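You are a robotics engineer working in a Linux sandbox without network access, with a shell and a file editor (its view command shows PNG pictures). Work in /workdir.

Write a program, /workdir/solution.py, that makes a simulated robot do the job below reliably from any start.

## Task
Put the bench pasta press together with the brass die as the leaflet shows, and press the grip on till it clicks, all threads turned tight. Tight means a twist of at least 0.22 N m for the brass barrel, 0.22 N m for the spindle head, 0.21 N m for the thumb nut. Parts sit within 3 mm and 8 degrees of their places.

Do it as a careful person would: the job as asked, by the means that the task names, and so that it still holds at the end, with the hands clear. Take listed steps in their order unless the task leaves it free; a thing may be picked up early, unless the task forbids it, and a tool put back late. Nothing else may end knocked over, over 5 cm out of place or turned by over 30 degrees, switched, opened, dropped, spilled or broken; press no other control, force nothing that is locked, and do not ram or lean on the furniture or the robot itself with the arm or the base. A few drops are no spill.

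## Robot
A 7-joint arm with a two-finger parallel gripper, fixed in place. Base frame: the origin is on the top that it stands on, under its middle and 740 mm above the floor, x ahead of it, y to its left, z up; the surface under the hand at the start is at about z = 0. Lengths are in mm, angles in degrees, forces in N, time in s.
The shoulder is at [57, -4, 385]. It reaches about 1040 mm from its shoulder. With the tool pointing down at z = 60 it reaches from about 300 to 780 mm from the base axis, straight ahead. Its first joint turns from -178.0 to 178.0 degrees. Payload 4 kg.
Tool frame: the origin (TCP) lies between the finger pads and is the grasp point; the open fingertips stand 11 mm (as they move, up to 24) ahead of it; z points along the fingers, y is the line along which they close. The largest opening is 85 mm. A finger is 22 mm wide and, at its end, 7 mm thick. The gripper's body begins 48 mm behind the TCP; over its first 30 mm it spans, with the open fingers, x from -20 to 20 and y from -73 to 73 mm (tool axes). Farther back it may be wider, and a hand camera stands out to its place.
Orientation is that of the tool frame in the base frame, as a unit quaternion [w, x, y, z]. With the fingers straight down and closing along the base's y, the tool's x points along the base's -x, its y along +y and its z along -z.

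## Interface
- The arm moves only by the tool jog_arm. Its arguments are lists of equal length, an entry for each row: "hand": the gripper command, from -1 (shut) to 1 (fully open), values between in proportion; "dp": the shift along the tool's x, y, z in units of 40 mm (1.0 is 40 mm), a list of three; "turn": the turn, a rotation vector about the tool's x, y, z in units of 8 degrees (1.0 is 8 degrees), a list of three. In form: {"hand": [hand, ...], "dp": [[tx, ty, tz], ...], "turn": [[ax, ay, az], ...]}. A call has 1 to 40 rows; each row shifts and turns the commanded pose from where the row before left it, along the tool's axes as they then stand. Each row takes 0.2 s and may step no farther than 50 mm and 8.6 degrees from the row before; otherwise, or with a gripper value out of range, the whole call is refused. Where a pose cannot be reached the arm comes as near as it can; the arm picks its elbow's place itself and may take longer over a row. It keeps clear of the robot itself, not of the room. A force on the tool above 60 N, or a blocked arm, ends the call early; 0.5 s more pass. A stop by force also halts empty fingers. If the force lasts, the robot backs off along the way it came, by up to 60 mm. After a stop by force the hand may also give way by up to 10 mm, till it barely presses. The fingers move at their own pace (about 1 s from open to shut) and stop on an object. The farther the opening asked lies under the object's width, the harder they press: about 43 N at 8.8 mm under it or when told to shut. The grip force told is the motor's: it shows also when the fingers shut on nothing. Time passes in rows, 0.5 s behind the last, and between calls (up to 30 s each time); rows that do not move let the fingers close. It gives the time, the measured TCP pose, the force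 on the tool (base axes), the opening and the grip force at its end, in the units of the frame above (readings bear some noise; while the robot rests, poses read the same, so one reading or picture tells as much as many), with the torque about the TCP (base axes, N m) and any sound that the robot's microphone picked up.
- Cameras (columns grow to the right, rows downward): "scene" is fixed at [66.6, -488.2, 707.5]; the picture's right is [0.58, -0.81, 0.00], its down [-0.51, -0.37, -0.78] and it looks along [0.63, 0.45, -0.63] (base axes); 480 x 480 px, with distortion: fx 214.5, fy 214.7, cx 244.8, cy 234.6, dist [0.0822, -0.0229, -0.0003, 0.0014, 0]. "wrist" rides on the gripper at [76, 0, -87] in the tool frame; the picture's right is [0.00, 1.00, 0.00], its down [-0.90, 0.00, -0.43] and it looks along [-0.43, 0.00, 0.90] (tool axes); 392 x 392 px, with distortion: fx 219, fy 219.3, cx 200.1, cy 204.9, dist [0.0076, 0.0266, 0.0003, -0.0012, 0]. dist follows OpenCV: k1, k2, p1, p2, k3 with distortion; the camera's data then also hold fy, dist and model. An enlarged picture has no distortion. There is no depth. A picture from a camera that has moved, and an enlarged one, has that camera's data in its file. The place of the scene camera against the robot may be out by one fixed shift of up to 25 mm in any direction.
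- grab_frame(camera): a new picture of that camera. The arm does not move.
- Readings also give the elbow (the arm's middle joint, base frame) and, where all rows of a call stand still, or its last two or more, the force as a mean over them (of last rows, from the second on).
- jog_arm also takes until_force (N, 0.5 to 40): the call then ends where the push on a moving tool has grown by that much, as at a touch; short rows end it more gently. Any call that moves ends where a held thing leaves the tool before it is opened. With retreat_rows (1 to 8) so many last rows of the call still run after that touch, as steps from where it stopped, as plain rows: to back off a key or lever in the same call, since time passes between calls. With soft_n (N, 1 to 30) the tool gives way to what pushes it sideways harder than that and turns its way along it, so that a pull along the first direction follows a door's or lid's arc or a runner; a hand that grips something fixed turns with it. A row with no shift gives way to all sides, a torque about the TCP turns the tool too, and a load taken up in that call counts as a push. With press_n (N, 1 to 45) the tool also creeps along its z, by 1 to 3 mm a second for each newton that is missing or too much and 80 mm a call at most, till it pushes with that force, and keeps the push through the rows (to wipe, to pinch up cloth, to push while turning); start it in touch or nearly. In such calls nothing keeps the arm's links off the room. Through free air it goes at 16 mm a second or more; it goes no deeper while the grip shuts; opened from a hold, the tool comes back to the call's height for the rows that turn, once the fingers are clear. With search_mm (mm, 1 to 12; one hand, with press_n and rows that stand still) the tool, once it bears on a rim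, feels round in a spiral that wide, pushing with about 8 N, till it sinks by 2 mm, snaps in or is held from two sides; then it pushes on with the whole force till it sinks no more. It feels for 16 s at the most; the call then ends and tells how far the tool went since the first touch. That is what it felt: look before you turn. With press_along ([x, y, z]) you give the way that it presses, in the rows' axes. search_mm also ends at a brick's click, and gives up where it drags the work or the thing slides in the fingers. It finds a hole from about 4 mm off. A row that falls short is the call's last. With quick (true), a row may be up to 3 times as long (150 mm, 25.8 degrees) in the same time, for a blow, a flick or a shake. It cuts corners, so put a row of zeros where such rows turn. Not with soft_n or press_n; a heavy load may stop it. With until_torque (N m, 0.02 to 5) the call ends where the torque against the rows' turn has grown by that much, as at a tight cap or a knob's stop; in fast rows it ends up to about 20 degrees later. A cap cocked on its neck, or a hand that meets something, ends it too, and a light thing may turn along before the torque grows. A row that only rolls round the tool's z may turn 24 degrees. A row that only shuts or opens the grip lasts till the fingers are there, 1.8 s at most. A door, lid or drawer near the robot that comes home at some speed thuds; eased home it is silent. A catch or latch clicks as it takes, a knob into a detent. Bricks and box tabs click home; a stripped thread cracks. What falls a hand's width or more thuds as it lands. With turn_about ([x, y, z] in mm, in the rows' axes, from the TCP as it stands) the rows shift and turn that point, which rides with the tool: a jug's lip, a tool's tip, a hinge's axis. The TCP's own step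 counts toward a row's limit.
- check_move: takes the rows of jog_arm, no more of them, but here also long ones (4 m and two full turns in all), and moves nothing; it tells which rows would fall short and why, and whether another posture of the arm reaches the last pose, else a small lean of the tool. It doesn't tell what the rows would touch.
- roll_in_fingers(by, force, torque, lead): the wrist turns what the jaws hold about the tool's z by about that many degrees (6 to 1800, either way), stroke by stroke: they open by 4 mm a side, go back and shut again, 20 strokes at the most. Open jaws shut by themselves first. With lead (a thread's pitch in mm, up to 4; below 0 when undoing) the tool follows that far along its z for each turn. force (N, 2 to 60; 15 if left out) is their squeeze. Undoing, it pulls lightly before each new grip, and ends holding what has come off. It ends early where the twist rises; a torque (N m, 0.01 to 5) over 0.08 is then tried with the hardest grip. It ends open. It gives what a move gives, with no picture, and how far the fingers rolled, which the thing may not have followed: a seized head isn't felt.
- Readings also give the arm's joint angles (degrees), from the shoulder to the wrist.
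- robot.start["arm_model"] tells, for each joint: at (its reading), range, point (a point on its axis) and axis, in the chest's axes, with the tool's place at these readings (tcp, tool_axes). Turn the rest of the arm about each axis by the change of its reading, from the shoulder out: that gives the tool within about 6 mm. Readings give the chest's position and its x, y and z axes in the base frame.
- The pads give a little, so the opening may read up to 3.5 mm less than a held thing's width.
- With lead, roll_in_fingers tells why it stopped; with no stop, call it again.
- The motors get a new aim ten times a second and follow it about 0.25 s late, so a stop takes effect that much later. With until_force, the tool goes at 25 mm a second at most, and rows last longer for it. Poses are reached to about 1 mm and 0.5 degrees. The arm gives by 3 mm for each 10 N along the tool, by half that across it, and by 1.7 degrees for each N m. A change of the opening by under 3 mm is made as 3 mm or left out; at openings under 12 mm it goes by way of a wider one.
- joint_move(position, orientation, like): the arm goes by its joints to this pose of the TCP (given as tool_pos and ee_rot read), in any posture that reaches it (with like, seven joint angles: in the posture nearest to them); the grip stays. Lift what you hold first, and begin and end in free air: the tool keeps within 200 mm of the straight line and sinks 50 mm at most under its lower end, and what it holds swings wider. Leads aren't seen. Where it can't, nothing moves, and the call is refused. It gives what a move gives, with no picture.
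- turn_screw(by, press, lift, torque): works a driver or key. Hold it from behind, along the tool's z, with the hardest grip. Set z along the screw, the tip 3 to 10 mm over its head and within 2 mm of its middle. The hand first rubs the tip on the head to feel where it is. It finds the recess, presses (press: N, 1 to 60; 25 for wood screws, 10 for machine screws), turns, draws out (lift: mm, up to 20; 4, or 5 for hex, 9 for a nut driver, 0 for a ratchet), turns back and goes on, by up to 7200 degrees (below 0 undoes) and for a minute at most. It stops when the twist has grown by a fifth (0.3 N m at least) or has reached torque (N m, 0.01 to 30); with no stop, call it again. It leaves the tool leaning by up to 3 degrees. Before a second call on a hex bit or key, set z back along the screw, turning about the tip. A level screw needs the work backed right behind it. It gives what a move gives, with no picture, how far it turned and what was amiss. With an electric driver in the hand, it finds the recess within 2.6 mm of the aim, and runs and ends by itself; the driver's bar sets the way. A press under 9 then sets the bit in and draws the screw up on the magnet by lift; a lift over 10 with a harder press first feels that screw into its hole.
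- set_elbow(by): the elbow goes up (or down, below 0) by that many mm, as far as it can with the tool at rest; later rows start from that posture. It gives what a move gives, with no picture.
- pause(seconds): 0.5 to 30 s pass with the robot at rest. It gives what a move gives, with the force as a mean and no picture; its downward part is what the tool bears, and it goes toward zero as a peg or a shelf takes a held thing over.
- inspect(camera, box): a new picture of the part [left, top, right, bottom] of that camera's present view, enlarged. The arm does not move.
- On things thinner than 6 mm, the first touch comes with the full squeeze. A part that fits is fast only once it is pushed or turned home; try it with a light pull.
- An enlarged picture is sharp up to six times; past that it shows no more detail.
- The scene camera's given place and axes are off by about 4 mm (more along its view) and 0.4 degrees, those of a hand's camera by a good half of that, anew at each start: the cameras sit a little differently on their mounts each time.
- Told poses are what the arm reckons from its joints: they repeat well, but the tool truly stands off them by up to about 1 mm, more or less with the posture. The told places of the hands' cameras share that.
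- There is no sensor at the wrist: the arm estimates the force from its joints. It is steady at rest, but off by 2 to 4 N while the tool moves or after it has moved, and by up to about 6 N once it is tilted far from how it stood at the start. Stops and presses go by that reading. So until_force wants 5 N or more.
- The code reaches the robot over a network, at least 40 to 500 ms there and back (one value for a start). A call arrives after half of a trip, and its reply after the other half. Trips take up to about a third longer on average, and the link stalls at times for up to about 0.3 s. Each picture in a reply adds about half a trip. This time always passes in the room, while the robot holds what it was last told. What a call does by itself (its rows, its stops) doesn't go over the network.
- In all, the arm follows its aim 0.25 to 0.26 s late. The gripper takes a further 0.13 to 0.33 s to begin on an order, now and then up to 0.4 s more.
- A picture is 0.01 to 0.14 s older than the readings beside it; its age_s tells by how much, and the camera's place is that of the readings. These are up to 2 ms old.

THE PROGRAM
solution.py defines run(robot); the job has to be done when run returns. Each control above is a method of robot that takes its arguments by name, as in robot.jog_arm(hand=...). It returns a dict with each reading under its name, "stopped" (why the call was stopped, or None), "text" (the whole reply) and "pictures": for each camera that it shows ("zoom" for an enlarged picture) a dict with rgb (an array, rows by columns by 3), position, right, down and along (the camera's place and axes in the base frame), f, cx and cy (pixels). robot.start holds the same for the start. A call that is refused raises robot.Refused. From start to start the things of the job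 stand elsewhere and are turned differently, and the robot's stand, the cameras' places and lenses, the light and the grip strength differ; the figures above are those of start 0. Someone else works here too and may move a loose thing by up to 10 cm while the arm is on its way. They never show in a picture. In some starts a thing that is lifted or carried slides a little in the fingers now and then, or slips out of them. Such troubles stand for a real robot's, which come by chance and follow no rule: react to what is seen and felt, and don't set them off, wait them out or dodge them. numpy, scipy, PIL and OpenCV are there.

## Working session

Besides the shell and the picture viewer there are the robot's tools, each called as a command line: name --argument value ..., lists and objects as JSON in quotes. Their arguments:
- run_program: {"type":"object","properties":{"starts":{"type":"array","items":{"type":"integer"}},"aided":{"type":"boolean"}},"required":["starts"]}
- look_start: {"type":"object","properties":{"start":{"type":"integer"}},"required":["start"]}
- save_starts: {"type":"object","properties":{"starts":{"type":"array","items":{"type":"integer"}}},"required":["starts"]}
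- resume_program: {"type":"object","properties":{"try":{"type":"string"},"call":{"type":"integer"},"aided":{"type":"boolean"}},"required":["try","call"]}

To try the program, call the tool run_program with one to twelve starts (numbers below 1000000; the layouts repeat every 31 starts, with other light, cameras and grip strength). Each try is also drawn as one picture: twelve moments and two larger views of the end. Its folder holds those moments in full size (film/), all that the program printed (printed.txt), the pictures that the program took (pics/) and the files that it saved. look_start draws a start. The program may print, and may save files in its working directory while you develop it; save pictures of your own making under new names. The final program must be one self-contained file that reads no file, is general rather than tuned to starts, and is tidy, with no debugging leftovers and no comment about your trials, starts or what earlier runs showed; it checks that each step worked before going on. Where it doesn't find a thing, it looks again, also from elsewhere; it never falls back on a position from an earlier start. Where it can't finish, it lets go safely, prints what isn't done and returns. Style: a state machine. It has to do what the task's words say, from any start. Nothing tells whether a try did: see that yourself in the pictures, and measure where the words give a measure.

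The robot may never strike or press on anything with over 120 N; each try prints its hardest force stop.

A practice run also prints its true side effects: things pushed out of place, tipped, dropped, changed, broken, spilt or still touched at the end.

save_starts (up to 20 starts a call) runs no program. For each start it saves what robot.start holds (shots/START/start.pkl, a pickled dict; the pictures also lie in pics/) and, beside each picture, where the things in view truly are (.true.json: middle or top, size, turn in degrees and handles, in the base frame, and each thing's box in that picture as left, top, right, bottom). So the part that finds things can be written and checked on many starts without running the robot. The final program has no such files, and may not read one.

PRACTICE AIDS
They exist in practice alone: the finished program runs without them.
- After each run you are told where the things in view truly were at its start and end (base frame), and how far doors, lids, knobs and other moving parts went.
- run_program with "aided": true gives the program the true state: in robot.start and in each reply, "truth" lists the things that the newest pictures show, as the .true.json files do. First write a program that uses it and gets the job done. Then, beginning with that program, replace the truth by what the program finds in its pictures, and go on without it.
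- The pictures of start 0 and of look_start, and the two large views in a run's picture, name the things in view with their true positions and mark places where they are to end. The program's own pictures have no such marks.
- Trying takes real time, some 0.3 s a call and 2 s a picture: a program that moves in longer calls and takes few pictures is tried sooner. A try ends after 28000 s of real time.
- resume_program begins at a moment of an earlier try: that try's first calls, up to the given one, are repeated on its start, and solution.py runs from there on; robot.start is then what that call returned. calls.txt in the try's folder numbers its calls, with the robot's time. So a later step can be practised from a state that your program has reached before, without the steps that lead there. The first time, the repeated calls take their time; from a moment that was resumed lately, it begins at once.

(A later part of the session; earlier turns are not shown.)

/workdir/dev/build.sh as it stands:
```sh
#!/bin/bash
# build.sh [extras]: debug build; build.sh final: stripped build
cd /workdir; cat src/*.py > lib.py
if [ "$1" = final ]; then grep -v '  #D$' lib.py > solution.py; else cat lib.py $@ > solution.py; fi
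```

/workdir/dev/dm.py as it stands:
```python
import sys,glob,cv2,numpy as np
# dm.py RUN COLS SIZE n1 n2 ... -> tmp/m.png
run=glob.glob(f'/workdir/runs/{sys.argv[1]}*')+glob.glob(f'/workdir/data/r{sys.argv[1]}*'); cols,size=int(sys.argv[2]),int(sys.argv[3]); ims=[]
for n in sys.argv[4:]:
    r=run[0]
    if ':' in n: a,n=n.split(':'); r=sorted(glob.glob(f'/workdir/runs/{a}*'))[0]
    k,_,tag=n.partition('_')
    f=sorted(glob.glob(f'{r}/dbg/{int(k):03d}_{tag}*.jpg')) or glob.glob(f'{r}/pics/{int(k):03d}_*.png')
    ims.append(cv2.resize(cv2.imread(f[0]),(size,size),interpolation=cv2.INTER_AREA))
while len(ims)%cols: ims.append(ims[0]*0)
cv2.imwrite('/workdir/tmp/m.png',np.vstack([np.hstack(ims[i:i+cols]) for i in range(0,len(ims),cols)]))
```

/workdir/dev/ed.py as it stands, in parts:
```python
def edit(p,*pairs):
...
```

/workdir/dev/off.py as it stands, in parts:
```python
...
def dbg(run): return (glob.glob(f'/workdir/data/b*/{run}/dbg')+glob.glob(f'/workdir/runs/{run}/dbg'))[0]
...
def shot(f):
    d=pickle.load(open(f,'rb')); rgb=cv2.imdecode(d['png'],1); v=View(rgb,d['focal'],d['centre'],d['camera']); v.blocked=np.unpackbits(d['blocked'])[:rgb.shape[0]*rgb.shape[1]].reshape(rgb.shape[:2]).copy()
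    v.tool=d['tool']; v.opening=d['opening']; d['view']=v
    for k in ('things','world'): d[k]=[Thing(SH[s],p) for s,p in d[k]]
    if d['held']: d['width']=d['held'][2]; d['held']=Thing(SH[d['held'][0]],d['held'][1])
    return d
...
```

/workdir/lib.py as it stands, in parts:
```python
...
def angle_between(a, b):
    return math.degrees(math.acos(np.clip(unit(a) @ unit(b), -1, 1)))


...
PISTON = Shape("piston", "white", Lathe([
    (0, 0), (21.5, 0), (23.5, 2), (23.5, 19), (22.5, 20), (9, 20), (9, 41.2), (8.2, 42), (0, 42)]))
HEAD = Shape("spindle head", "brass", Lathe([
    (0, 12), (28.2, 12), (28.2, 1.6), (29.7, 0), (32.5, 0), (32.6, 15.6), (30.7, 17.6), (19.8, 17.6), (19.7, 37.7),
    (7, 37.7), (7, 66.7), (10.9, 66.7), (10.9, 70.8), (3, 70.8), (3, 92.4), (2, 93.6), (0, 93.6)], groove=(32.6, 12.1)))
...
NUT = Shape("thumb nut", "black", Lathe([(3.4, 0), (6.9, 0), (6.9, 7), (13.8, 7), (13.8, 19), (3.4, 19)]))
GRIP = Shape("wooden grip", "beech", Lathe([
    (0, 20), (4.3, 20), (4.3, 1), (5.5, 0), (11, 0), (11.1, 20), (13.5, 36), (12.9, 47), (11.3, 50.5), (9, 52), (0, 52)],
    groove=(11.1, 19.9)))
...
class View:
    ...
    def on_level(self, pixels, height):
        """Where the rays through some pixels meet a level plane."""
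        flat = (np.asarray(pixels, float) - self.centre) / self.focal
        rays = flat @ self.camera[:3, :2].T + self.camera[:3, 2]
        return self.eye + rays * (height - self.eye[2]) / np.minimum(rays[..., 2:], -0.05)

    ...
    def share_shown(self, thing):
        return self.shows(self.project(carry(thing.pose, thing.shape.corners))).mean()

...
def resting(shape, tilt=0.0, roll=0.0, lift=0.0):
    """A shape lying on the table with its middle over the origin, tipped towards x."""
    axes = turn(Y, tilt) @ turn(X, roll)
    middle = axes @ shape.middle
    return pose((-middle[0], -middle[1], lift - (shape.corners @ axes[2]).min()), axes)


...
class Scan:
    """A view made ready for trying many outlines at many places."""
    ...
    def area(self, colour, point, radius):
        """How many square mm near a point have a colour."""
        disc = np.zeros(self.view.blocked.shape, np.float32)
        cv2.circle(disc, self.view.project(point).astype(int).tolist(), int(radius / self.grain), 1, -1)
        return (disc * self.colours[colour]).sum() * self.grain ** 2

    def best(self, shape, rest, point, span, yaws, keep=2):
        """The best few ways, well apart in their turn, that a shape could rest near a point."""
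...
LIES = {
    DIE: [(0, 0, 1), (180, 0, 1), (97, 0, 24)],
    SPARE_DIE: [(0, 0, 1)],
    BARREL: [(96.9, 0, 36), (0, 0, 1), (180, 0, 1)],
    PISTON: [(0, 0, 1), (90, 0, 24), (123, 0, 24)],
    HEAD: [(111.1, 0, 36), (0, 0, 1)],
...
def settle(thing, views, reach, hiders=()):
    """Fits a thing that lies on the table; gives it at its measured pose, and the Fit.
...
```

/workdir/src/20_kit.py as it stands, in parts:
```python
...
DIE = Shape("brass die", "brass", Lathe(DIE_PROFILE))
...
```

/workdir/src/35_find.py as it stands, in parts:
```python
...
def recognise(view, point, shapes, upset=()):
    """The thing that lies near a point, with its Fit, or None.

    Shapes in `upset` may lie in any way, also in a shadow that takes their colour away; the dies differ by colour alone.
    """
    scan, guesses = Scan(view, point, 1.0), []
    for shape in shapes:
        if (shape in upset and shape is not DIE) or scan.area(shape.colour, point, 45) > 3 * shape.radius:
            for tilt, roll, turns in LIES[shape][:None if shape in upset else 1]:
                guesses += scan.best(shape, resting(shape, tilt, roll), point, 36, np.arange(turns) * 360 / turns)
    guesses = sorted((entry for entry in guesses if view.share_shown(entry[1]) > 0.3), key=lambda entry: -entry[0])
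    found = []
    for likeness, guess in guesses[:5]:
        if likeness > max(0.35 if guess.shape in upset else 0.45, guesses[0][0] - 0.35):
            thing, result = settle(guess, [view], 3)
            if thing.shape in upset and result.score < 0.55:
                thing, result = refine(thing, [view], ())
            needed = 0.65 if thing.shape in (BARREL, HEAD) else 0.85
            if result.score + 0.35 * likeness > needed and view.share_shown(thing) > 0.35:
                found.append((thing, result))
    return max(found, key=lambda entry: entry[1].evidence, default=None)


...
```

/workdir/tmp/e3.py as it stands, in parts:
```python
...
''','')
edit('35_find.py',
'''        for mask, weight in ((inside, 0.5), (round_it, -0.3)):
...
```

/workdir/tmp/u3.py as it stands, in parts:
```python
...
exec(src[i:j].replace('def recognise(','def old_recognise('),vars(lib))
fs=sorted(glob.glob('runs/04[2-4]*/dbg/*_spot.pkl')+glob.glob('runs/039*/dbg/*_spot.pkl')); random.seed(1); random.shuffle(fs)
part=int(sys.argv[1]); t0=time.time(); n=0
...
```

View /workdir/tmp/m.png

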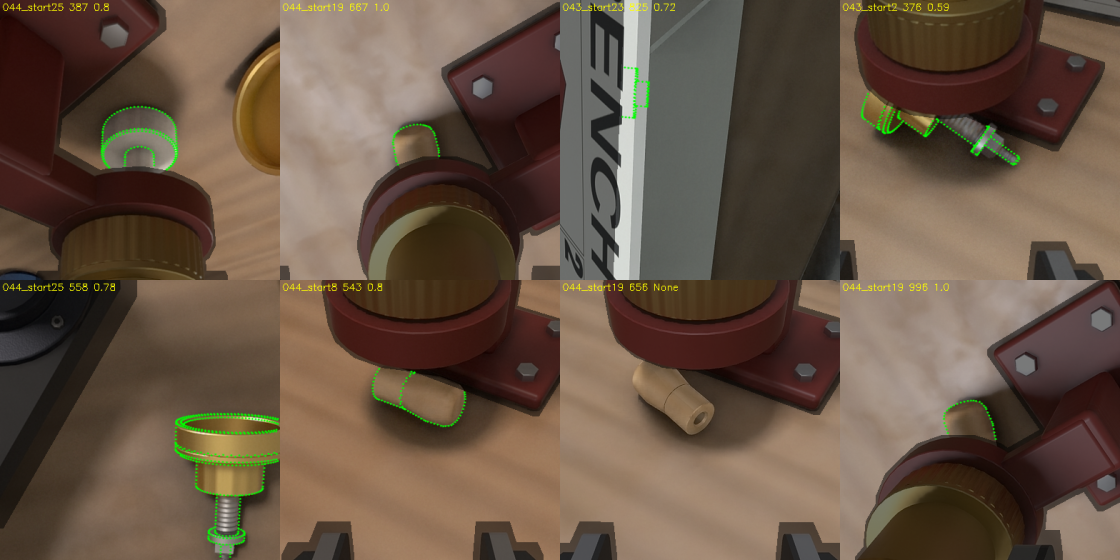

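```bash
cd /workdir && cat > tmp/u1.py <<'E'
import sys; sys.path.insert(0,'dev')
from off import *
for run,n,sh in (('043_start23',825,NUT),('044_start19',656,GRIP),('044_start25',387,PISTON),('043_start2',376,HEAD),('044_start25',558,HEAD),('044_start19',667,GRIP)):
    d=shot(f'{dbg(run)}/{n:03d}_spot.pkl'); v=d['view']; p=v.on_level(np.array(v.rgb.shape[1::-1])/2-.5,15.0)
    scan=Scan(v,p,1.0); print(run,n,'area',round(scan.area(sh.colour,p,45)),round(3*sh.radius))
    g=[]
    for tilt,roll,turns in LIES[sh]:
        g+=scan.best(sh,resting(sh,tilt,roll),p,36,np.arange(turns)*360/turns)
    g.sort(key=lambda e:-e[0])
    for l,t in g[:4]:
        th,r=settle(t,[v],3); print('  ',round(l,2),round(r.score,2),round(r.length),th.middle-p,round(angle_between(th.axis,Z)),round(v.share_shown(th),2))
E
python tmp/u1.py
```

```text
043_start23 825 area 26 50
   0.47 0.72 191 [-44.8 -20.1  -1.2] 90 0.75
   0.46 0.29 211 [-17.2 -24.5  -1.2] 90 1.0
   0.17 0.23 116 [-42.1 -24.4  -3.4] 45 0.79
   0.16 0.12 174 [-34.1  -9.9  -3.4] 45 1.0
044_start19 656 area 15 85
   0.41 0.0 0 [-36.5  53.6  -2.2] 86 0.01
   0.41 0.0 0 [-34.5  54.8  -2.2] 86 0.0
   0.37 0.0 0 [12.  60.7 11. ] 180 0.03
   0.37 0.0 0 [12.  60.7 11. ] 0 0.02
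044_start25 387 area 41 91
   0.4 0.0 0 [-64.1 -20.7   3.6] 123 0.0
   0.39 0.0 0 [-56.5 -24.6   8.5] 90 0.0
   0.38 0.0 0 [-59.8  -6.    3.6] 123 0.0
   0.38 0.0 0 [-48.4  33.6   8.5] 90 0.0
043_start2 376 area 169 171
   0.5 0.59 447 [-20.1   4.9   4.2] 111 0.62
   0.41 0.13 208 [-28.4  37.    4.2] 111 0.07
   0.26 0.15 485 [-30.1   2.9  31.8] 0 0.19
044_start25 558 area 523 171
   0.5 0.14 972 [-10.7  36.2   4.2] 111 0.98
   0.43 0.14 1014 [15.6 54.4  4.2] 111 0.98
   0.3 0.13 983 [ 4.  53.1 31.8] 0 1.0
044_start19 667 area 0 85
   0.43 1.0 82 [17.1 -9.7 -2.2] 86 0.64
   0.4 0.0 0 [-4.7 43.4 -2.2] 86 0.05
   0.39 0.0 0 [-16.1  46.1  11. ] 180 0.0
   0.39 0.0 0 [-17.8  47.   11. ] 0 0.01
```

```bash
cd /workdir && python - <<'E'
import sys; sys.path.insert(0,'dev')
from ed import edit
edit('35_find.py', '''    Shapes in `upset` may lie in any way, also in a shadow that takes their colour away; the dies differ by colour alone.
''','''    Shapes in `upset` may lie in any way, and in a shadow, where the pale ones show by their edges alone.
''','''(shape in upset and shape is not DIE) or''','''(shape in upset and shape.colour in ("white", "beech")) or''')
E
dev/build.sh && grep -n "Shape(" src/20_kit.py | cut -c1-110 && sed -i 's/random.seed(1)/random.seed(2)/; s/>480/>420/' tmp/u3.py && (OMP_NUM_THREADS=1 python tmp/u3.py 0 > tmp/o0.txt & OMP_NUM_THREADS=1 python tmp/u3.py 1 > tmp/o1.txt; wait; cat tmp/o0.txt tmp/o1.txt)
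```

```text
5:STAND = Shape(
9:DIE = Shape("brass die", "brass", Lathe(DIE_PROFILE))
10:SPARE_DIE = Shape("blue die", "blue", Lathe(DIE_PROFILE))
11:BARREL = Shape("brass barrel", "brass", Lathe([
13:PISTON = Shape("piston", "white", Lathe([
15:HEAD = Shape("spindle head", "brass", Lathe([
18:SQUARE = Shape("spindle's square", "steel", Block((-5.5, -5.5, 70.8), (5.5, 5.5, 78)))
20:PIN = Shape("crank's pin", "steel", Lathe([(0, 10), (4, 10), (4, 27), (3, 28), (0, 28)], x=CRANK_THROW))
21:CRANK = Shape(
24:NUT = Shape("thumb nut", "black", Lathe([(3.4, 0), (6.9, 0), (6.9, 7), (13.8, 7), (13.8, 19), (3.4, 19)]))
25:GRIP = Shape("wooden grip", "beech", Lathe([
28:REST = Shape(
31:LEAFLET = Shape("leaflet", "paper", Block((-210, 0, 0), (210, 2, 305)))
33:ROBOT_MOUNT = Shape(
36:WALLS = Shape("walls", "grey", Block((-900, 440, -100), (900, 900, 1500)), Block((-900, -900, -100), (-590,
044_start19/dbg/979_spot.pkl wooden grip | None | ('wooden grip', [374.0, 248.0, 13.0], 86, 1.0, 48)
044_start8/dbg/1004_spot.pkl wooden grip | None | ('wooden grip', [387.0, 306.0, 13.0], 86, 0.86, 69)
043_start29/dbg/575_spot.pkl thumb nut | ('thumb nut', [629.0, -129.0, 16.0], 12, 0.88, 83) | ('thumb nut', [629.0, -125.0, 10.0], 3, 0.91, 89)
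044_start10/dbg/637_spot.pkl thumb nut | None | ('thumb nut', [387.0, 294.0, 9.0], 0, 0.8, 55)
n 341
n 318
```

```bash
cd /workdir; (OMP_NUM_THREADS=1 timeout 560 python dev/dry.py all 0 > tmp/d0.txt 2>&1 & OMP_NUM_THREADS=1 timeout 560 python dev/dry.py all 1 > tmp/d1.txt 2>&1; wait; cut -c1-170 tmp/d0.txt tmp/d1.txt | tail -50)
```

```text
0 True [M2.0/10/10] [M5.2/15/100] [M2.5/40/40] [M5.1/18/100] [M1.8/0/0] [M1.6/0/0] [M2.4/6/80] 59
2 True [M1.9/10/10] [M2.1/27/70] [M2.6/10/10] [M2.1/51/60] [M2.5/15/15] [M1.6/0/0] [M2.3/6/80] 47
4 True [M1.8/0/0] [M2.4/31/70] [M2.6/10/10] [M1.9/51/60] [P3.5/0/0] >0 [M1.7/0/0] [M1.9/10/10] [M2.1/6/80] 44
6 True [M1.8/0/0] [M3.6/68/30] [M2.4/40/40] [M2.5/52/60] [M1.5/0/0] [M1.7/20/20] [M1.8/26/60] 42
8 True [M1.8/0/0] [M2.7/49/50] [M2.4/40/40] [P1.9/9/120] >111 [M2.6/51/60] [M1.7/0/0] [M1.6/0/0] [M1.6/26/60] 56
10 True [M2.1/0/0] [M1.9/27/70] [M2.8/40/40] [M3.4/26/90] [M1.2/0/0] [M1.6/0/0] [M1.6/46/40] 47
15 True [M2.1/10/10] [M1.8/27/70] [M2.6/0/0] [M3.2/21/90] [M1.9/0/0] [M1.6/0/0] [M3.3/4/90] 54
19 True [M1.9/10/10] [M2.0/37/60] [M2.8/40/40] [M3.1/31/80] [M1.2/0/0] [M1.5/10/10] [M1.6/46/40] 35
26 True [M2.1/10/10] [M1.9/37/60] [M2.4/40/40] [P1.8/9/120] >111 [M2.0/51/60] [M1.9/0/0] [M1.5/0/0] [M1.6/26/60] 56
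13 True [M3.4/0/0] [M2.2/40/60] [M2.9/40/40] [M2.6/41/70] [M2.0/0/0] [M1.9/0/0] [M1.8/46/40] 59
1 True [M1.8/10/10] [M3.2/15/100] [M2.5/40/40] [M2.7/31/80] [M1.3/0/0] [M1.6/0/0] [M2.6/16/80] 55
3 True [M2.0/0/0] [M3.6/3/100] [M2.8/10/10] [M3.0/35/80] [M1.3/0/0] [M1.5/0/0] [M1.6/26/60] 45
5 True [M1.8/10/10] [M2.4/17/80] [M3.1/40/40] [M2.6/44/70] [M1.8/0/0] [M2.0/20/20] [M1.9/26/60] 45
7 True [M2.0/20/20] [M2.9/17/90] [M2.4/0/0] [M2.4/51/60] [M2.3/0/0] [M2.0/30/30] [M1.7/26/60] 35
9 True [M1.9/0/0] [M2.2/57/40] [M2.8/40/40] [M3.4/26/90] [M1.9/9/15] [M2.8/50/50] [M2.5/16/80] 44
11 True [M2.1/10/10] [M1.8/37/60] [M2.5/10/10] [M3.4/22/90] [M1.6/0/0] [M1.9/20/20] [M2.0/26/60] 36
18 True [M1.7/0/0] [M2.3/23/80] [M2.5/40/40] [M2.8/31/80] [M2.6/0/0] [M1.9/0/0] [M2.7/6/80] 51
20 True [M2.3/20/20] [M2.1/27/70] [M2.5/40/40] [M2.1/51/60] [M1.7/0/0] [M1.6/0/0] [M1.7/26/60] 45
12 True [M1.7/0/0] [M2.8/16/90] [M2.6/40/40] [M2.1/51/60] [M1.5/0/0] [M2.0/20/20] [M2.2/16/70] 26
14 True [M1.8/10/10] [M2.3/27/70] [M2.5/10/10] <(np.float64(-4.8), 40)> [M7.2/18/100] [M1.6/0/0] [M1.5/0/0] [M3.7/16/90] 53
17 True [M1.8/20/20] [M4.7/15/100] [M2.9/40/40] [M3.2/21/90] [P3.6/20/20] >0 [M2.1/0/0] [M1.5/0/0] [M2.2/6/80] 61
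```

```bash
cd /workdir && dev/build.sh dev/t_hide.py && python -c "import ast;ast.parse(open('solution.py').read())" && df -h /workdir | tail -1
```

```text
/dev/vda        252G   15G   67G  18% /
```

run_program --starts '[8,15,19,22,24]' --aided true

```text
start 8: the program ran to its end; ended at 1631 s after 789 calls; force stops 0; side effects: none; picture: runs/045_start8/film.png
truly, at the start (base frame, mm): brass die middle [177.0, 427.0, 9.0], turned 11.0 degrees; piston middle [222.0, 321.0, 21.0], turned 41.0 degrees; crank arm middle [535.0, 444.0, 14.0], turned 149.0 degrees; brass barrel middle [372.0, 227.0, 33.0], turned -12.0 degrees; spindle head middle [763.0, 221.0, 19.0], turned -36.0 degrees; thumb nut middle [518.0, 287.0, 10.0], turned 113.0 degrees; wooden grip middle [524.0, 49.0, 13.0], turned -96.0 degrees; crank rest middle [592.0, 215.0, 6.0], turned 0.0 degrees
truly, at the end (base frame, mm): piston middle [390.0, 301.0, 133.0], turned 34.0 degrees; crank arm middle [535.0, 444.0, 14.0], turned 149.0 degrees; brass barrel middle [390.0, 300.0, 138.0], turned -114.0 degrees; spindle head middle [-94.0, 169.0, 19.0], turned -122.0 degrees; thumb nut middle [518.0, 287.0, 10.0], turned 113.0 degrees; wooden grip middle [524.0, 49.0, 13.0], turned -96.0 degrees; crank rest middle [592.0, 215.0, 6.0], turned 0.0 degrees
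Not done: spindle head, crank arm, thumb nut, wooden grip; the spindle head is not on the press.

start 15: the program ran to its end; ended at 1605 s after 617 calls; force stops 0; side effects: none; picture: runs/045_start15/film.png
truly, at the start (base frame, mm): brass die middle [304.0, 312.0, 9.0], turned -45.0 degrees; piston middle [18.0, 436.0, 21.0], turned -11.0 degrees; crank arm middle [333.0, 185.0, 14.0], turned -172.0 degrees; brass barrel middle [171.0, 398.0, 33.0], turned 144.0 degrees; spindle head middle [536.0, 290.0, 19.0], turned -59.0 degrees; thumb nut middle [610.0, 129.0, 10.0], turned 171.0 degrees; wooden grip middle [702.0, 331.0, 13.0], turned -154.0 degrees; crank rest middle [592.0, 215.0, 6.0], turned 0.0 degrees
truly, at the end (base frame, mm): crank arm middle [429.0, 314.0, 258.0], turned 19.0 degrees; brass barrel middle [390.0, 300.0, 138.0], turned -40.0 degrees; spindle head middle [390.0, 300.0, 220.0], turned 20.0 degrees; thumb nut middle [390.0, 300.0, 264.0], turned -114.0 degrees; wooden grip middle [473.0, 329.0, 280.0], turned -57.0 degrees
The press is together: its threads are tight and the grip has clicked on.

start 19: the program ran to its end; ended at 1693 s after 812 calls; force stops 0; side effects: none; picture: runs/045_start19/film.png
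truly, at the start (base frame, mm): brass die middle [108.0, 317.0, 9.0], turned -95.0 degrees; piston middle [344.0, 159.0, 21.0], turned 115.0 degrees; crank arm middle [619.0, 274.0, 14.0], turned -90.0 degrees; brass barrel middle [222.0, 265.0, 33.0], turned 16.0 degrees; spindle head middle [556.0, 343.0, 19.0], turned 77.0 degrees; thumb nut middle [487.0, 239.0, 10.0], turned -166.0 degrees; wooden grip middle [494.0, 163.0, 13.0], turned 150.0 degrees; leaflet middle [346.0, 548.0, 133.0], turned -5.0 degrees; crank rest middle [592.0, 165.0, 6.0], turned 0.0 degrees
truly, at the end (base frame, mm): crank arm middle [619.0, 274.0, 14.0], turned -90.0 degrees; brass barrel middle [390.0, 250.0, 138.0], turned 111.0 degrees; spindle head middle [-197.0, 409.0, 19.0], turned 103.0 degrees; thumb nut middle [487.0, 239.0, 10.0], turned -166.0 degrees; wooden grip middle [494.0, 163.0, 13.0], turned 150.0 degrees
Not done: spindle head, crank arm, thumb nut, wooden grip; the spindle head is nowhere on the table.

start 22: the program ran to its end; ended at 1812 s after 643 calls; force stops 0; side effects: none; picture: runs/045_start22/film.png
truly, at the start (base frame, mm): brass die middle [548.0, 106.0, 9.0], turned -90.0 degrees; piston middle [-13.0, 477.0, 21.0], turned 144.0 degrees; crank arm middle [554.0, 396.0, 14.0], turned 46.0 degrees; brass barrel middle [387.0, 157.0, 33.0], turned 2.0 degrees; spindle head middle [344.0, 270.0, 19.0], turned -77.0 degrees; thumb nut middle [434.0, 258.0, 10.0], turned 22.0 degrees; wooden grip middle [501.0, 233.0, 13.0], turned -68.0 degrees; leaflet middle [310.0, 590.0, 133.0], turned -3.0 degrees; blue die middle [120.0, 210.0, 9.0], turned 0.0 degrees
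truly, at the end (base frame, mm): crank arm middle [429.0, 284.0, 258.0], turned -22.0 degrees; brass barrel middle [390.0, 300.0, 138.0], turned 115.0 degrees; spindle head middle [390.0, 300.0, 220.0], turned -22.0 degrees; thumb nut middle [390.0, 300.0, 264.0], turned -126.0 degrees; wooden grip middle [471.0, 267.0, 280.0], turned -66.0 degrees; crank rest middle [592.0, 215.0, 6.0], turned 0.0 degrees
The press is together: its threads are tight and the grip has clicked on.

start 24: the program ran to its end; ended at 1643 s after 591 calls; force stops 0; side effects: none; picture: runs/045_start24/film.png
truly, at the start (base frame, mm): brass die middle [271.0, -138.0, 9.0], turned 131.0 degrees; piston middle [229.0, 180.0, 21.0], turned -62.0 degrees; crank arm middle [566.0, -37.0, 14.0], turned -134.0 degrees; brass barrel middle [423.0, 93.0, 33.0], turned -99.0 degrees; spindle head middle [386.0, -68.0, 19.0], turned 131.0 degrees; thumb nut middle [583.0, -297.0, 10.0], turned 82.0 degrees; wooden grip middle [561.0, -403.0, 13.0], turned 148.0 degrees; leaflet middle [573.0, 249.0, 133.0], turned -44.0 degrees; blue die middle [198.0, 99.0, 9.0], turned -45.0 degrees
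truly, at the end (base frame, mm): crank arm middle [483.0, -57.0, 258.0], turned -45.0 degrees; brass barrel middle [453.0, -28.0, 138.0], turned -85.0 degrees; spindle head middle [453.0, -28.0, 220.0], turned -134.0 degrees; thumb nut middle [453.0, -28.0, 264.0], turned 67.0 degrees; wooden grip middle [515.0, -90.0, 280.0], turned -103.0 degrees; crank rest middle [535.0, -231.0, 6.0], turned -45.0 degrees
The press is together: its threads are tight and the grip has clicked on.
```

```bash
cd /workdir; for s in 8 19; do echo == $s; grep -v '^>>' runs/045_start$s/log.txt | sed -n '/DROP spindle/,$p' | grep "=====\|SETBACK\|DROP\|spot .* \[\|unseen\|plan\|refine" | cut -c1-150 | head -70; done
```

```text
== 8
DROP spindle head [-481.    14.5   18. ]
===== SURVEY 3 t 795.7 call 337
spot 340 [-78.4 336.6  15. ] ('spindle head', array([-89.6, 310.5,  19.2]), 0.67, 306)
spot 341 [132.4 219.4  15. ] ('blue die', array([120.8, 209.6,   9. ]), 0.74, 115)
spot 342 [548.8 433.6  15. ] ('crank arm', array([535.1, 445.6,  14. ]), 0.92, 310)
spot 343 [517.7 288.1  15. ] ('thumb nut', array([518.2, 288.5,   9.5]), 0.94, 97)
spot 346 [524.7  46.7  15. ] ('wooden grip', array([524.5,  50. ,  12.8]), 0.86, 95)
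===== LOCATE 3 t 824.9 call 348
spot 351 [-70.8 333.3  15. ] ('spindle head', array([-90.6, 312.5,  19.2]), 0.67, 308)
spot 352 [ 34.7 254.   15. ] None
refine 353 spindle head score 0.69 len 2081 [-90.6 312.4  19.2] 111
refine 355 spindle head score 0.69 len 2081 [-90.6 312.4  19.2] 111
===== TAKE 3 t 833.8 call 355
plan MOUNT 4.2 w 64.8 open 85.0 lean 11 pitch 100 [5.3 0.  5.6] 1.0 0.2
===== MOUNT 3 t 859.6 call 365
SETBACK the arm was stopped on its way: the held thing left the tool; the commanded pose is now the measured one
===== RECOVER 3 t 864.7 call 367
===== CHECK 3 t 869.4 call 369
===== SURVEY 3 t 874.7 call 372
spot 375 [131.5 219.6  15. ] ('blue die', array([120.8, 209.5,   9. ]), 0.77, 123)
spot 376 [549.2 433.   15. ] ('crank arm', array([534.8, 445.3,  14. ]), 0.89, 297)
spot 377 [517.7 287.8  15. ] ('thumb nut', array([518.2, 288.2,   9.5]), 0.93, 95)
spot 380 [525.7  47.7  15. ] ('wooden grip', array([524.5,  50.3,  12.8]), 0.87, 98)
===== SEARCH 3 t 904.0 call 382
spot 385 [547.5 423.2  15. ] ('crank arm', array([535.7, 444.8,  14. ]), 0.92, 299)
spot 386 [518.7 285.6  15. ] ('thumb nut', array([518.3, 287.5,   9.5]), 0.85, 72)
spot 387 [389.9 300.2  -0. ] None
unseen 188 [0. 0. 0.]
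spot 390 [524.7  49.4  15. ] ('wooden grip', array([524.6,  48.5,  12.8]), 0.7, 90)
spot 391 [610.5  90.8  15. ] None
unseen 120 [ 220. -210.   15.]
spot 394 [534.6 638.8  15. ] None
spot 395 [789.3 511.3  15. ] None
unseen 81 [400. 210.  15.]
spot 398 [135.6 218.   15. ] ('blue die', array([120.1, 208.8,   9. ]), 0.71, 94)
spot 399 [309.8 330.   15. ] None
unseen 65 [-80.  30.  15.]
spot 402 [-173.6  702.4   15. ] None
spot 403 [-172.   169.5   15. ] None
spot 404 [-184.2  603.5   15. ] None
spot 405 [-180.7  314.2   15. ] None
spot 406 [132.  545.2  15. ] None
spot 407 [-50.7 508.9  15. ] None
unseen 38 [-440.  210.   15.]
spot 410 [369.5 450.1  15. ] None
unseen 37 [-20. 150.  15.]
spot 413 [437.9 273.1  15. ] None
spot 414 [430.9 -29.7  15. ] None
unseen 28 [  40. -330.   15.]
spot 418 [ 56.6 569.9  15. ] None
spot 419 [-18.1 684.2  15. ] None
spot 420 [164.2 495.8  15. ] None
spot 421 [248.8 689.8  15. ] None
unseen 25 [-140.  390.   15.]
spot 425 [609.5 450.8  15. ] None
unseen 24 [220. 150.  15.]
spot 428 [624.3 485.8  15. ] None
spot 429 [630.9 675.8  15. ] None
spot 430 [254.8 471.3  15. ] None
spot 431 [208.5 484.3  15. ] None
spot 432 [204.  437.6  15. ] None
spot 433 [136.7 479.2  15. ] None
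spot 434 [460.4 473.8  15. ] None
spot 435 [368.8 690.1  15. ] None
unseen 22 [-20. 390.  15.]
spot 438 [730.9 -28.8  15. ] None
unseen 12 [ 340. -330.   15.]
spot 442 [ 99.8 546.1  15. ] None
spot 443 [ 74.3 682.9  15. ] None
spot 444 [-164.4  679.2   15. ] None
== 19
DROP spindle head [-506.8  184.2   19.3]
===== SURVEY 3 t 778.5 call 334
spot 338 [617.6 239.5  15. ] ('crank arm', array([620.5, 273.2,  14. ]), 0.9, 290)
spot 339 [-122.5  468.9   15. ] ('spindle head', array([-115. ,  436.5,   19.2]), 0.6, 173)
spot 340 [497.7 157.7  15. ] ('wooden grip', array([495.4, 162. ,  12.8]), 0.85, 123)
spot 341 [140.3 161.8  15. ] ('blue die', array([121. , 160.9,   9. ]), 0.68, 69)
spot 342 [489.3 238.1  15. ] ('thumb nut', array([488.7, 238.1,   9.5]), 0.93, 95)
===== LOCATE 3 t 810.1 call 346
spot 349 [-112.1  465.2   15. ] ('spindle head', array([-116.6,  436.1,   19.2]), 0.6, 234)
refine 350 spindle head score 0.55 len 2244 [-116.4  435.9   19.2] 111
refine 352 spindle head score 0.55 len 2244 [-116.4  435.9   19.2] 111
===== TAKE 3 t 818.7 call 352
plan MOUNT 3.8 w 64.8 open 85.0 lean 26 pitch 90 [ 0.4 -0.1  6.5] 1.0 0.2
SETBACK the spindle head has left the fingers
===== RECOVER 3 t 845.9 call 360
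===== CHECK 3 t 850.6 call 362
===== SURVEY 3 t 857.0 call 365
spot 368 [617.  240.9  15. ] ('crank arm', array([620.5, 273.2,  14. ]), 0.9, 292)
spot 369 [499.3 158.4  15. ] ('wooden grip', array([495.4, 162. ,  12.8]), 0.85, 124)
spot 370 [139.6 160.6  15. ] ('blue die', array([121.1, 160.9,   9. ]), 0.69, 72)
spot 371 [489.2 238.   15. ] ('thumb nut', array([488.8, 238.1,   9.5]), 0.94, 97)
spot 372 [ 69. 257.  15.] None
===== SEARCH 3 t 881.3 call 376
spot 379 [493.6 160.2  15. ] ('wooden grip', array([495.1, 161.1,  12.8]), 0.85, 77)
spot 380 [488.7 237.2  15. ] ('thumb nut', array([488.1, 236.3,   9.5]), 0.84, 76)
spot 381 [390.9 249.5  -0. ] None
unseen 187 [-0.  0.  0.]
spot 384 [620.5 261.6  15. ] ('crank arm', array([620.3, 270.4,  14. ]), 0.87, 239)
spot 385 [610.   38.6  15. ] None
unseen 117 [ 220. -210.   15.]
spot 388 [540.  554.8  15. ] None
spot 389 [791.9 457.8  15. ] None
unseen 78 [400. 210.  15.]
spot 392 [139.  164.8  15. ] ('blue die', array([120.2, 160.2,   9. ]), 0.74, 75)
spot 393 [311.1 279.9  15. ] None
unseen 63 [-80.  30.  15.]
spot 396 [133.3 496.5  15. ] None
spot 397 [-48.1 461.5  15. ] None
unseen 37 [-440.  210.   15.]
spot 400 [551.7 595.6  15. ] None
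spot 401 [431.6 399.4  15. ] None
unseen 35 [ 40. 150.  15.]
spot 404 [ 369.2 -140.4   15. ] None
unseen 27 [ -20. -390.   15.]
spot 408 [182.8 650.1  15. ] None
spot 409 [312.7 639.9  15. ] None
unseen 24 [-80. 390.  15.]
spot 412 [611.6 398.6  15. ] None
unseen 23 [220. 150.  15.]
spot 415 [729.5 -82.   15. ] None
unseen 12 [ 340. -330.   15.]
spot 420 [162.1 582.9  15. ] None
spot 421 [192.7 640.4  15. ] None
unseen 9 [-200.  390.   15.]
spot 426 [528.2 614.1  15. ] None
spot 427 [423.6 622.6  15. ] None
spot 428 [432.7 639.4  15. ] None
unseen 7 [ 40. 390.  15.]
spot 434 [-145.   162.6   15. ] None
spot 435 [-170.   42.   15.] None
unseen 2 [-560. -210.   15.]
spot 440 [154.  621.6  15. ] None
spot 441 [ 12.7 641.2  15. ] None
unseen 1 [-380.  390.   15.]
spot 446 [ 977.6 -135.2   15. ] None
spot 447 [970.5 157.   15. ] None
unseen 0 [580. -90.  15.]
SETBACK the spindle head is nowhere on the table
===== RECOVER 4 t 1001.9 call 447
===== CHECK 4 t 1006.6 call 448
```

```bash
cd /workdir && ls runs/045_start8/ runs/045_start8/film | head -30; for s in 8 19; do grep -v '^>>' runs/045_start$s/log.txt | sed -n '/DROP spindle/,$p' | grep "=====\|SETBACK\|spindle head'" | cut -c1-130 | tail -n +8 | head -40; done; python dev/dm.py 045_start8 3 330 045_start8:403_spot 045_start8:405_spot 045_start19:397_spot 045_start19:434_spot 045_start19:396_spot 045_start19:441_spot; sed -n 28,38p src/20_kit.py
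```

```text
runs/045_start8/:
calls.txt
dbg
film
film.png
log.txt
pics
printed.txt
solution.py

runs/045_start8/film:
00_0s.png
01_61s.png
02_115s.png
03_175s.png
04_257s.png
05_368s.png
06_595s.png
07_817s.png
08_1007s.png
09_1190s.png
10_1463s.png
11_1631s.png
===== RECOVER 3 t 864.7 call 367
===== CHECK 3 t 869.4 call 369
===== SURVEY 3 t 874.7 call 372
===== SEARCH 3 t 904.0 call 382
SETBACK the spindle head is nowhere on the table
===== RECOVER 4 t 1039.5 call 484
===== CHECK 4 t 1042.9 call 485
SETBACK the spindle head is not on the press
===== RECOVER 3 t 1068.5 call 497
===== CHECK 3 t 1076.7 call 498
===== SURVEY 3 t 1079.8 call 500
===== SEARCH 3 t 1108.7 call 510
SETBACK the spindle head is nowhere on the table
===== RECOVER 4 t 1200.4 call 574
===== CHECK 4 t 1207.2 call 575
SETBACK the spindle head is not on the press
===== RECOVER 3 t 1239.7 call 588
===== CHECK 3 t 1249.3 call 589
===== SURVEY 3 t 1252.6 call 591
===== SEARCH 3 t 1282.1 call 601
SETBACK the spindle head is nowhere on the table
===== RECOVER 4 t 1416.9 call 686
===== CHECK 4 t 1422.4 call 687
SETBACK the spindle head is not on the press
===== RECOVER 3 t 1463.2 call 704
===== CHECK 3 t 1471.9 call 705
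===== SURVEY 3 t 1475.2 call 707
===== SEARCH 3 t 1504.6 call 717
SETBACK the spindle head is nowhere on the table
===== RECOVER 4 t 1584.0 call 774
===== CHECK 4 t 1591.8 call 775
SETBACK the spindle head is not on the press
===== GIVE_UP 3 t 1623.4 call 788
===== CHECK 3 t 850.6 call 362
===== SURVEY 3 t 857.0 call 365
===== SEARCH 3 t 881.3 call 376
SETBACK the spindle head is nowhere on the table
===== RECOVER 4 t 1001.9 call 447
===== CHECK 4 t 1006.6 call 448
SETBACK the spindle head is not on the press
===== RECOVER 3 t 1036.0 call 460
===== CHECK 3 t 1043.9 call 461
===== SURVEY 3 t 1048.0 call 463
===== SEARCH 3 t 1074.3 call 473
spot 512 [182.3 642.6  15. ] ('spindle head', array([163.8, 636. ,  34.5]), 0.48, 26)
===== LOCATE 3 t 1120.2 call 513
SETBACK the spindle head is no longer where it was
===== RECOVER 3 t 1164.7 call 529
===== SURVEY 3 t 1170.0 call 530
===== SEARCH 3 t 1203.2 call 547
SETBACK the spindle head is nowhere on the table
===== RECOVER 4 t 1318.7 call 618
===== CHECK 4 t 1323.8 call 619
SETBACK the spindle head is not on the press
===== RECOVER 3 t 1354.7 call 631
===== CHECK 3 t 1365.7 call 632
===== SURVEY 3 t 1370.2 call 634
===== SEARCH 3 t 1397.0 call 644
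SETBACK the spindle head is nowhere on the table
===== RECOVER 4 t 1487.5 call 704
===== CHECK 4 t 1491.6 call 705
SETBACK the spindle head is not on the press
===== RECOVER 3 t 1524.7 call 719
===== CHECK 3 t 1532.8 call 720
===== SURVEY 3 t 1536.1 call 722
===== SEARCH 3 t 1565.3 call 732
SETBACK the spindle head is nowhere on the table
===== GIVE_UP 4 t 1689.1 call 811
REST = Shape(
    "crank rest", "walnut",
    Block((-34, -24, 0), (-22, 24, 12)), Block((22, -24, 0), (34, 24, 12)), Block((-24, -8, 0), (24, 8, 4)))
LEAFLET = Shape("leaflet", "paper", Block((-210, 0, 0), (210, 2, 305)))
LEAFLET_LEAN = 29
ROBOT_MOUNT = Shape(
    "robot's mount", "black",
    Block((-112, -135, 0), (112, 210, 102)), Block((-100, 130, 0), (-30, 200, 1100)), Block((10, -50, 0), (110, 50, 330)))
WALLS = Shape("walls", "grey", Block((-900, 440, -100), (900, 900, 1500)), Block((-900, -900, -100), (-590, 900, 1500)))
```

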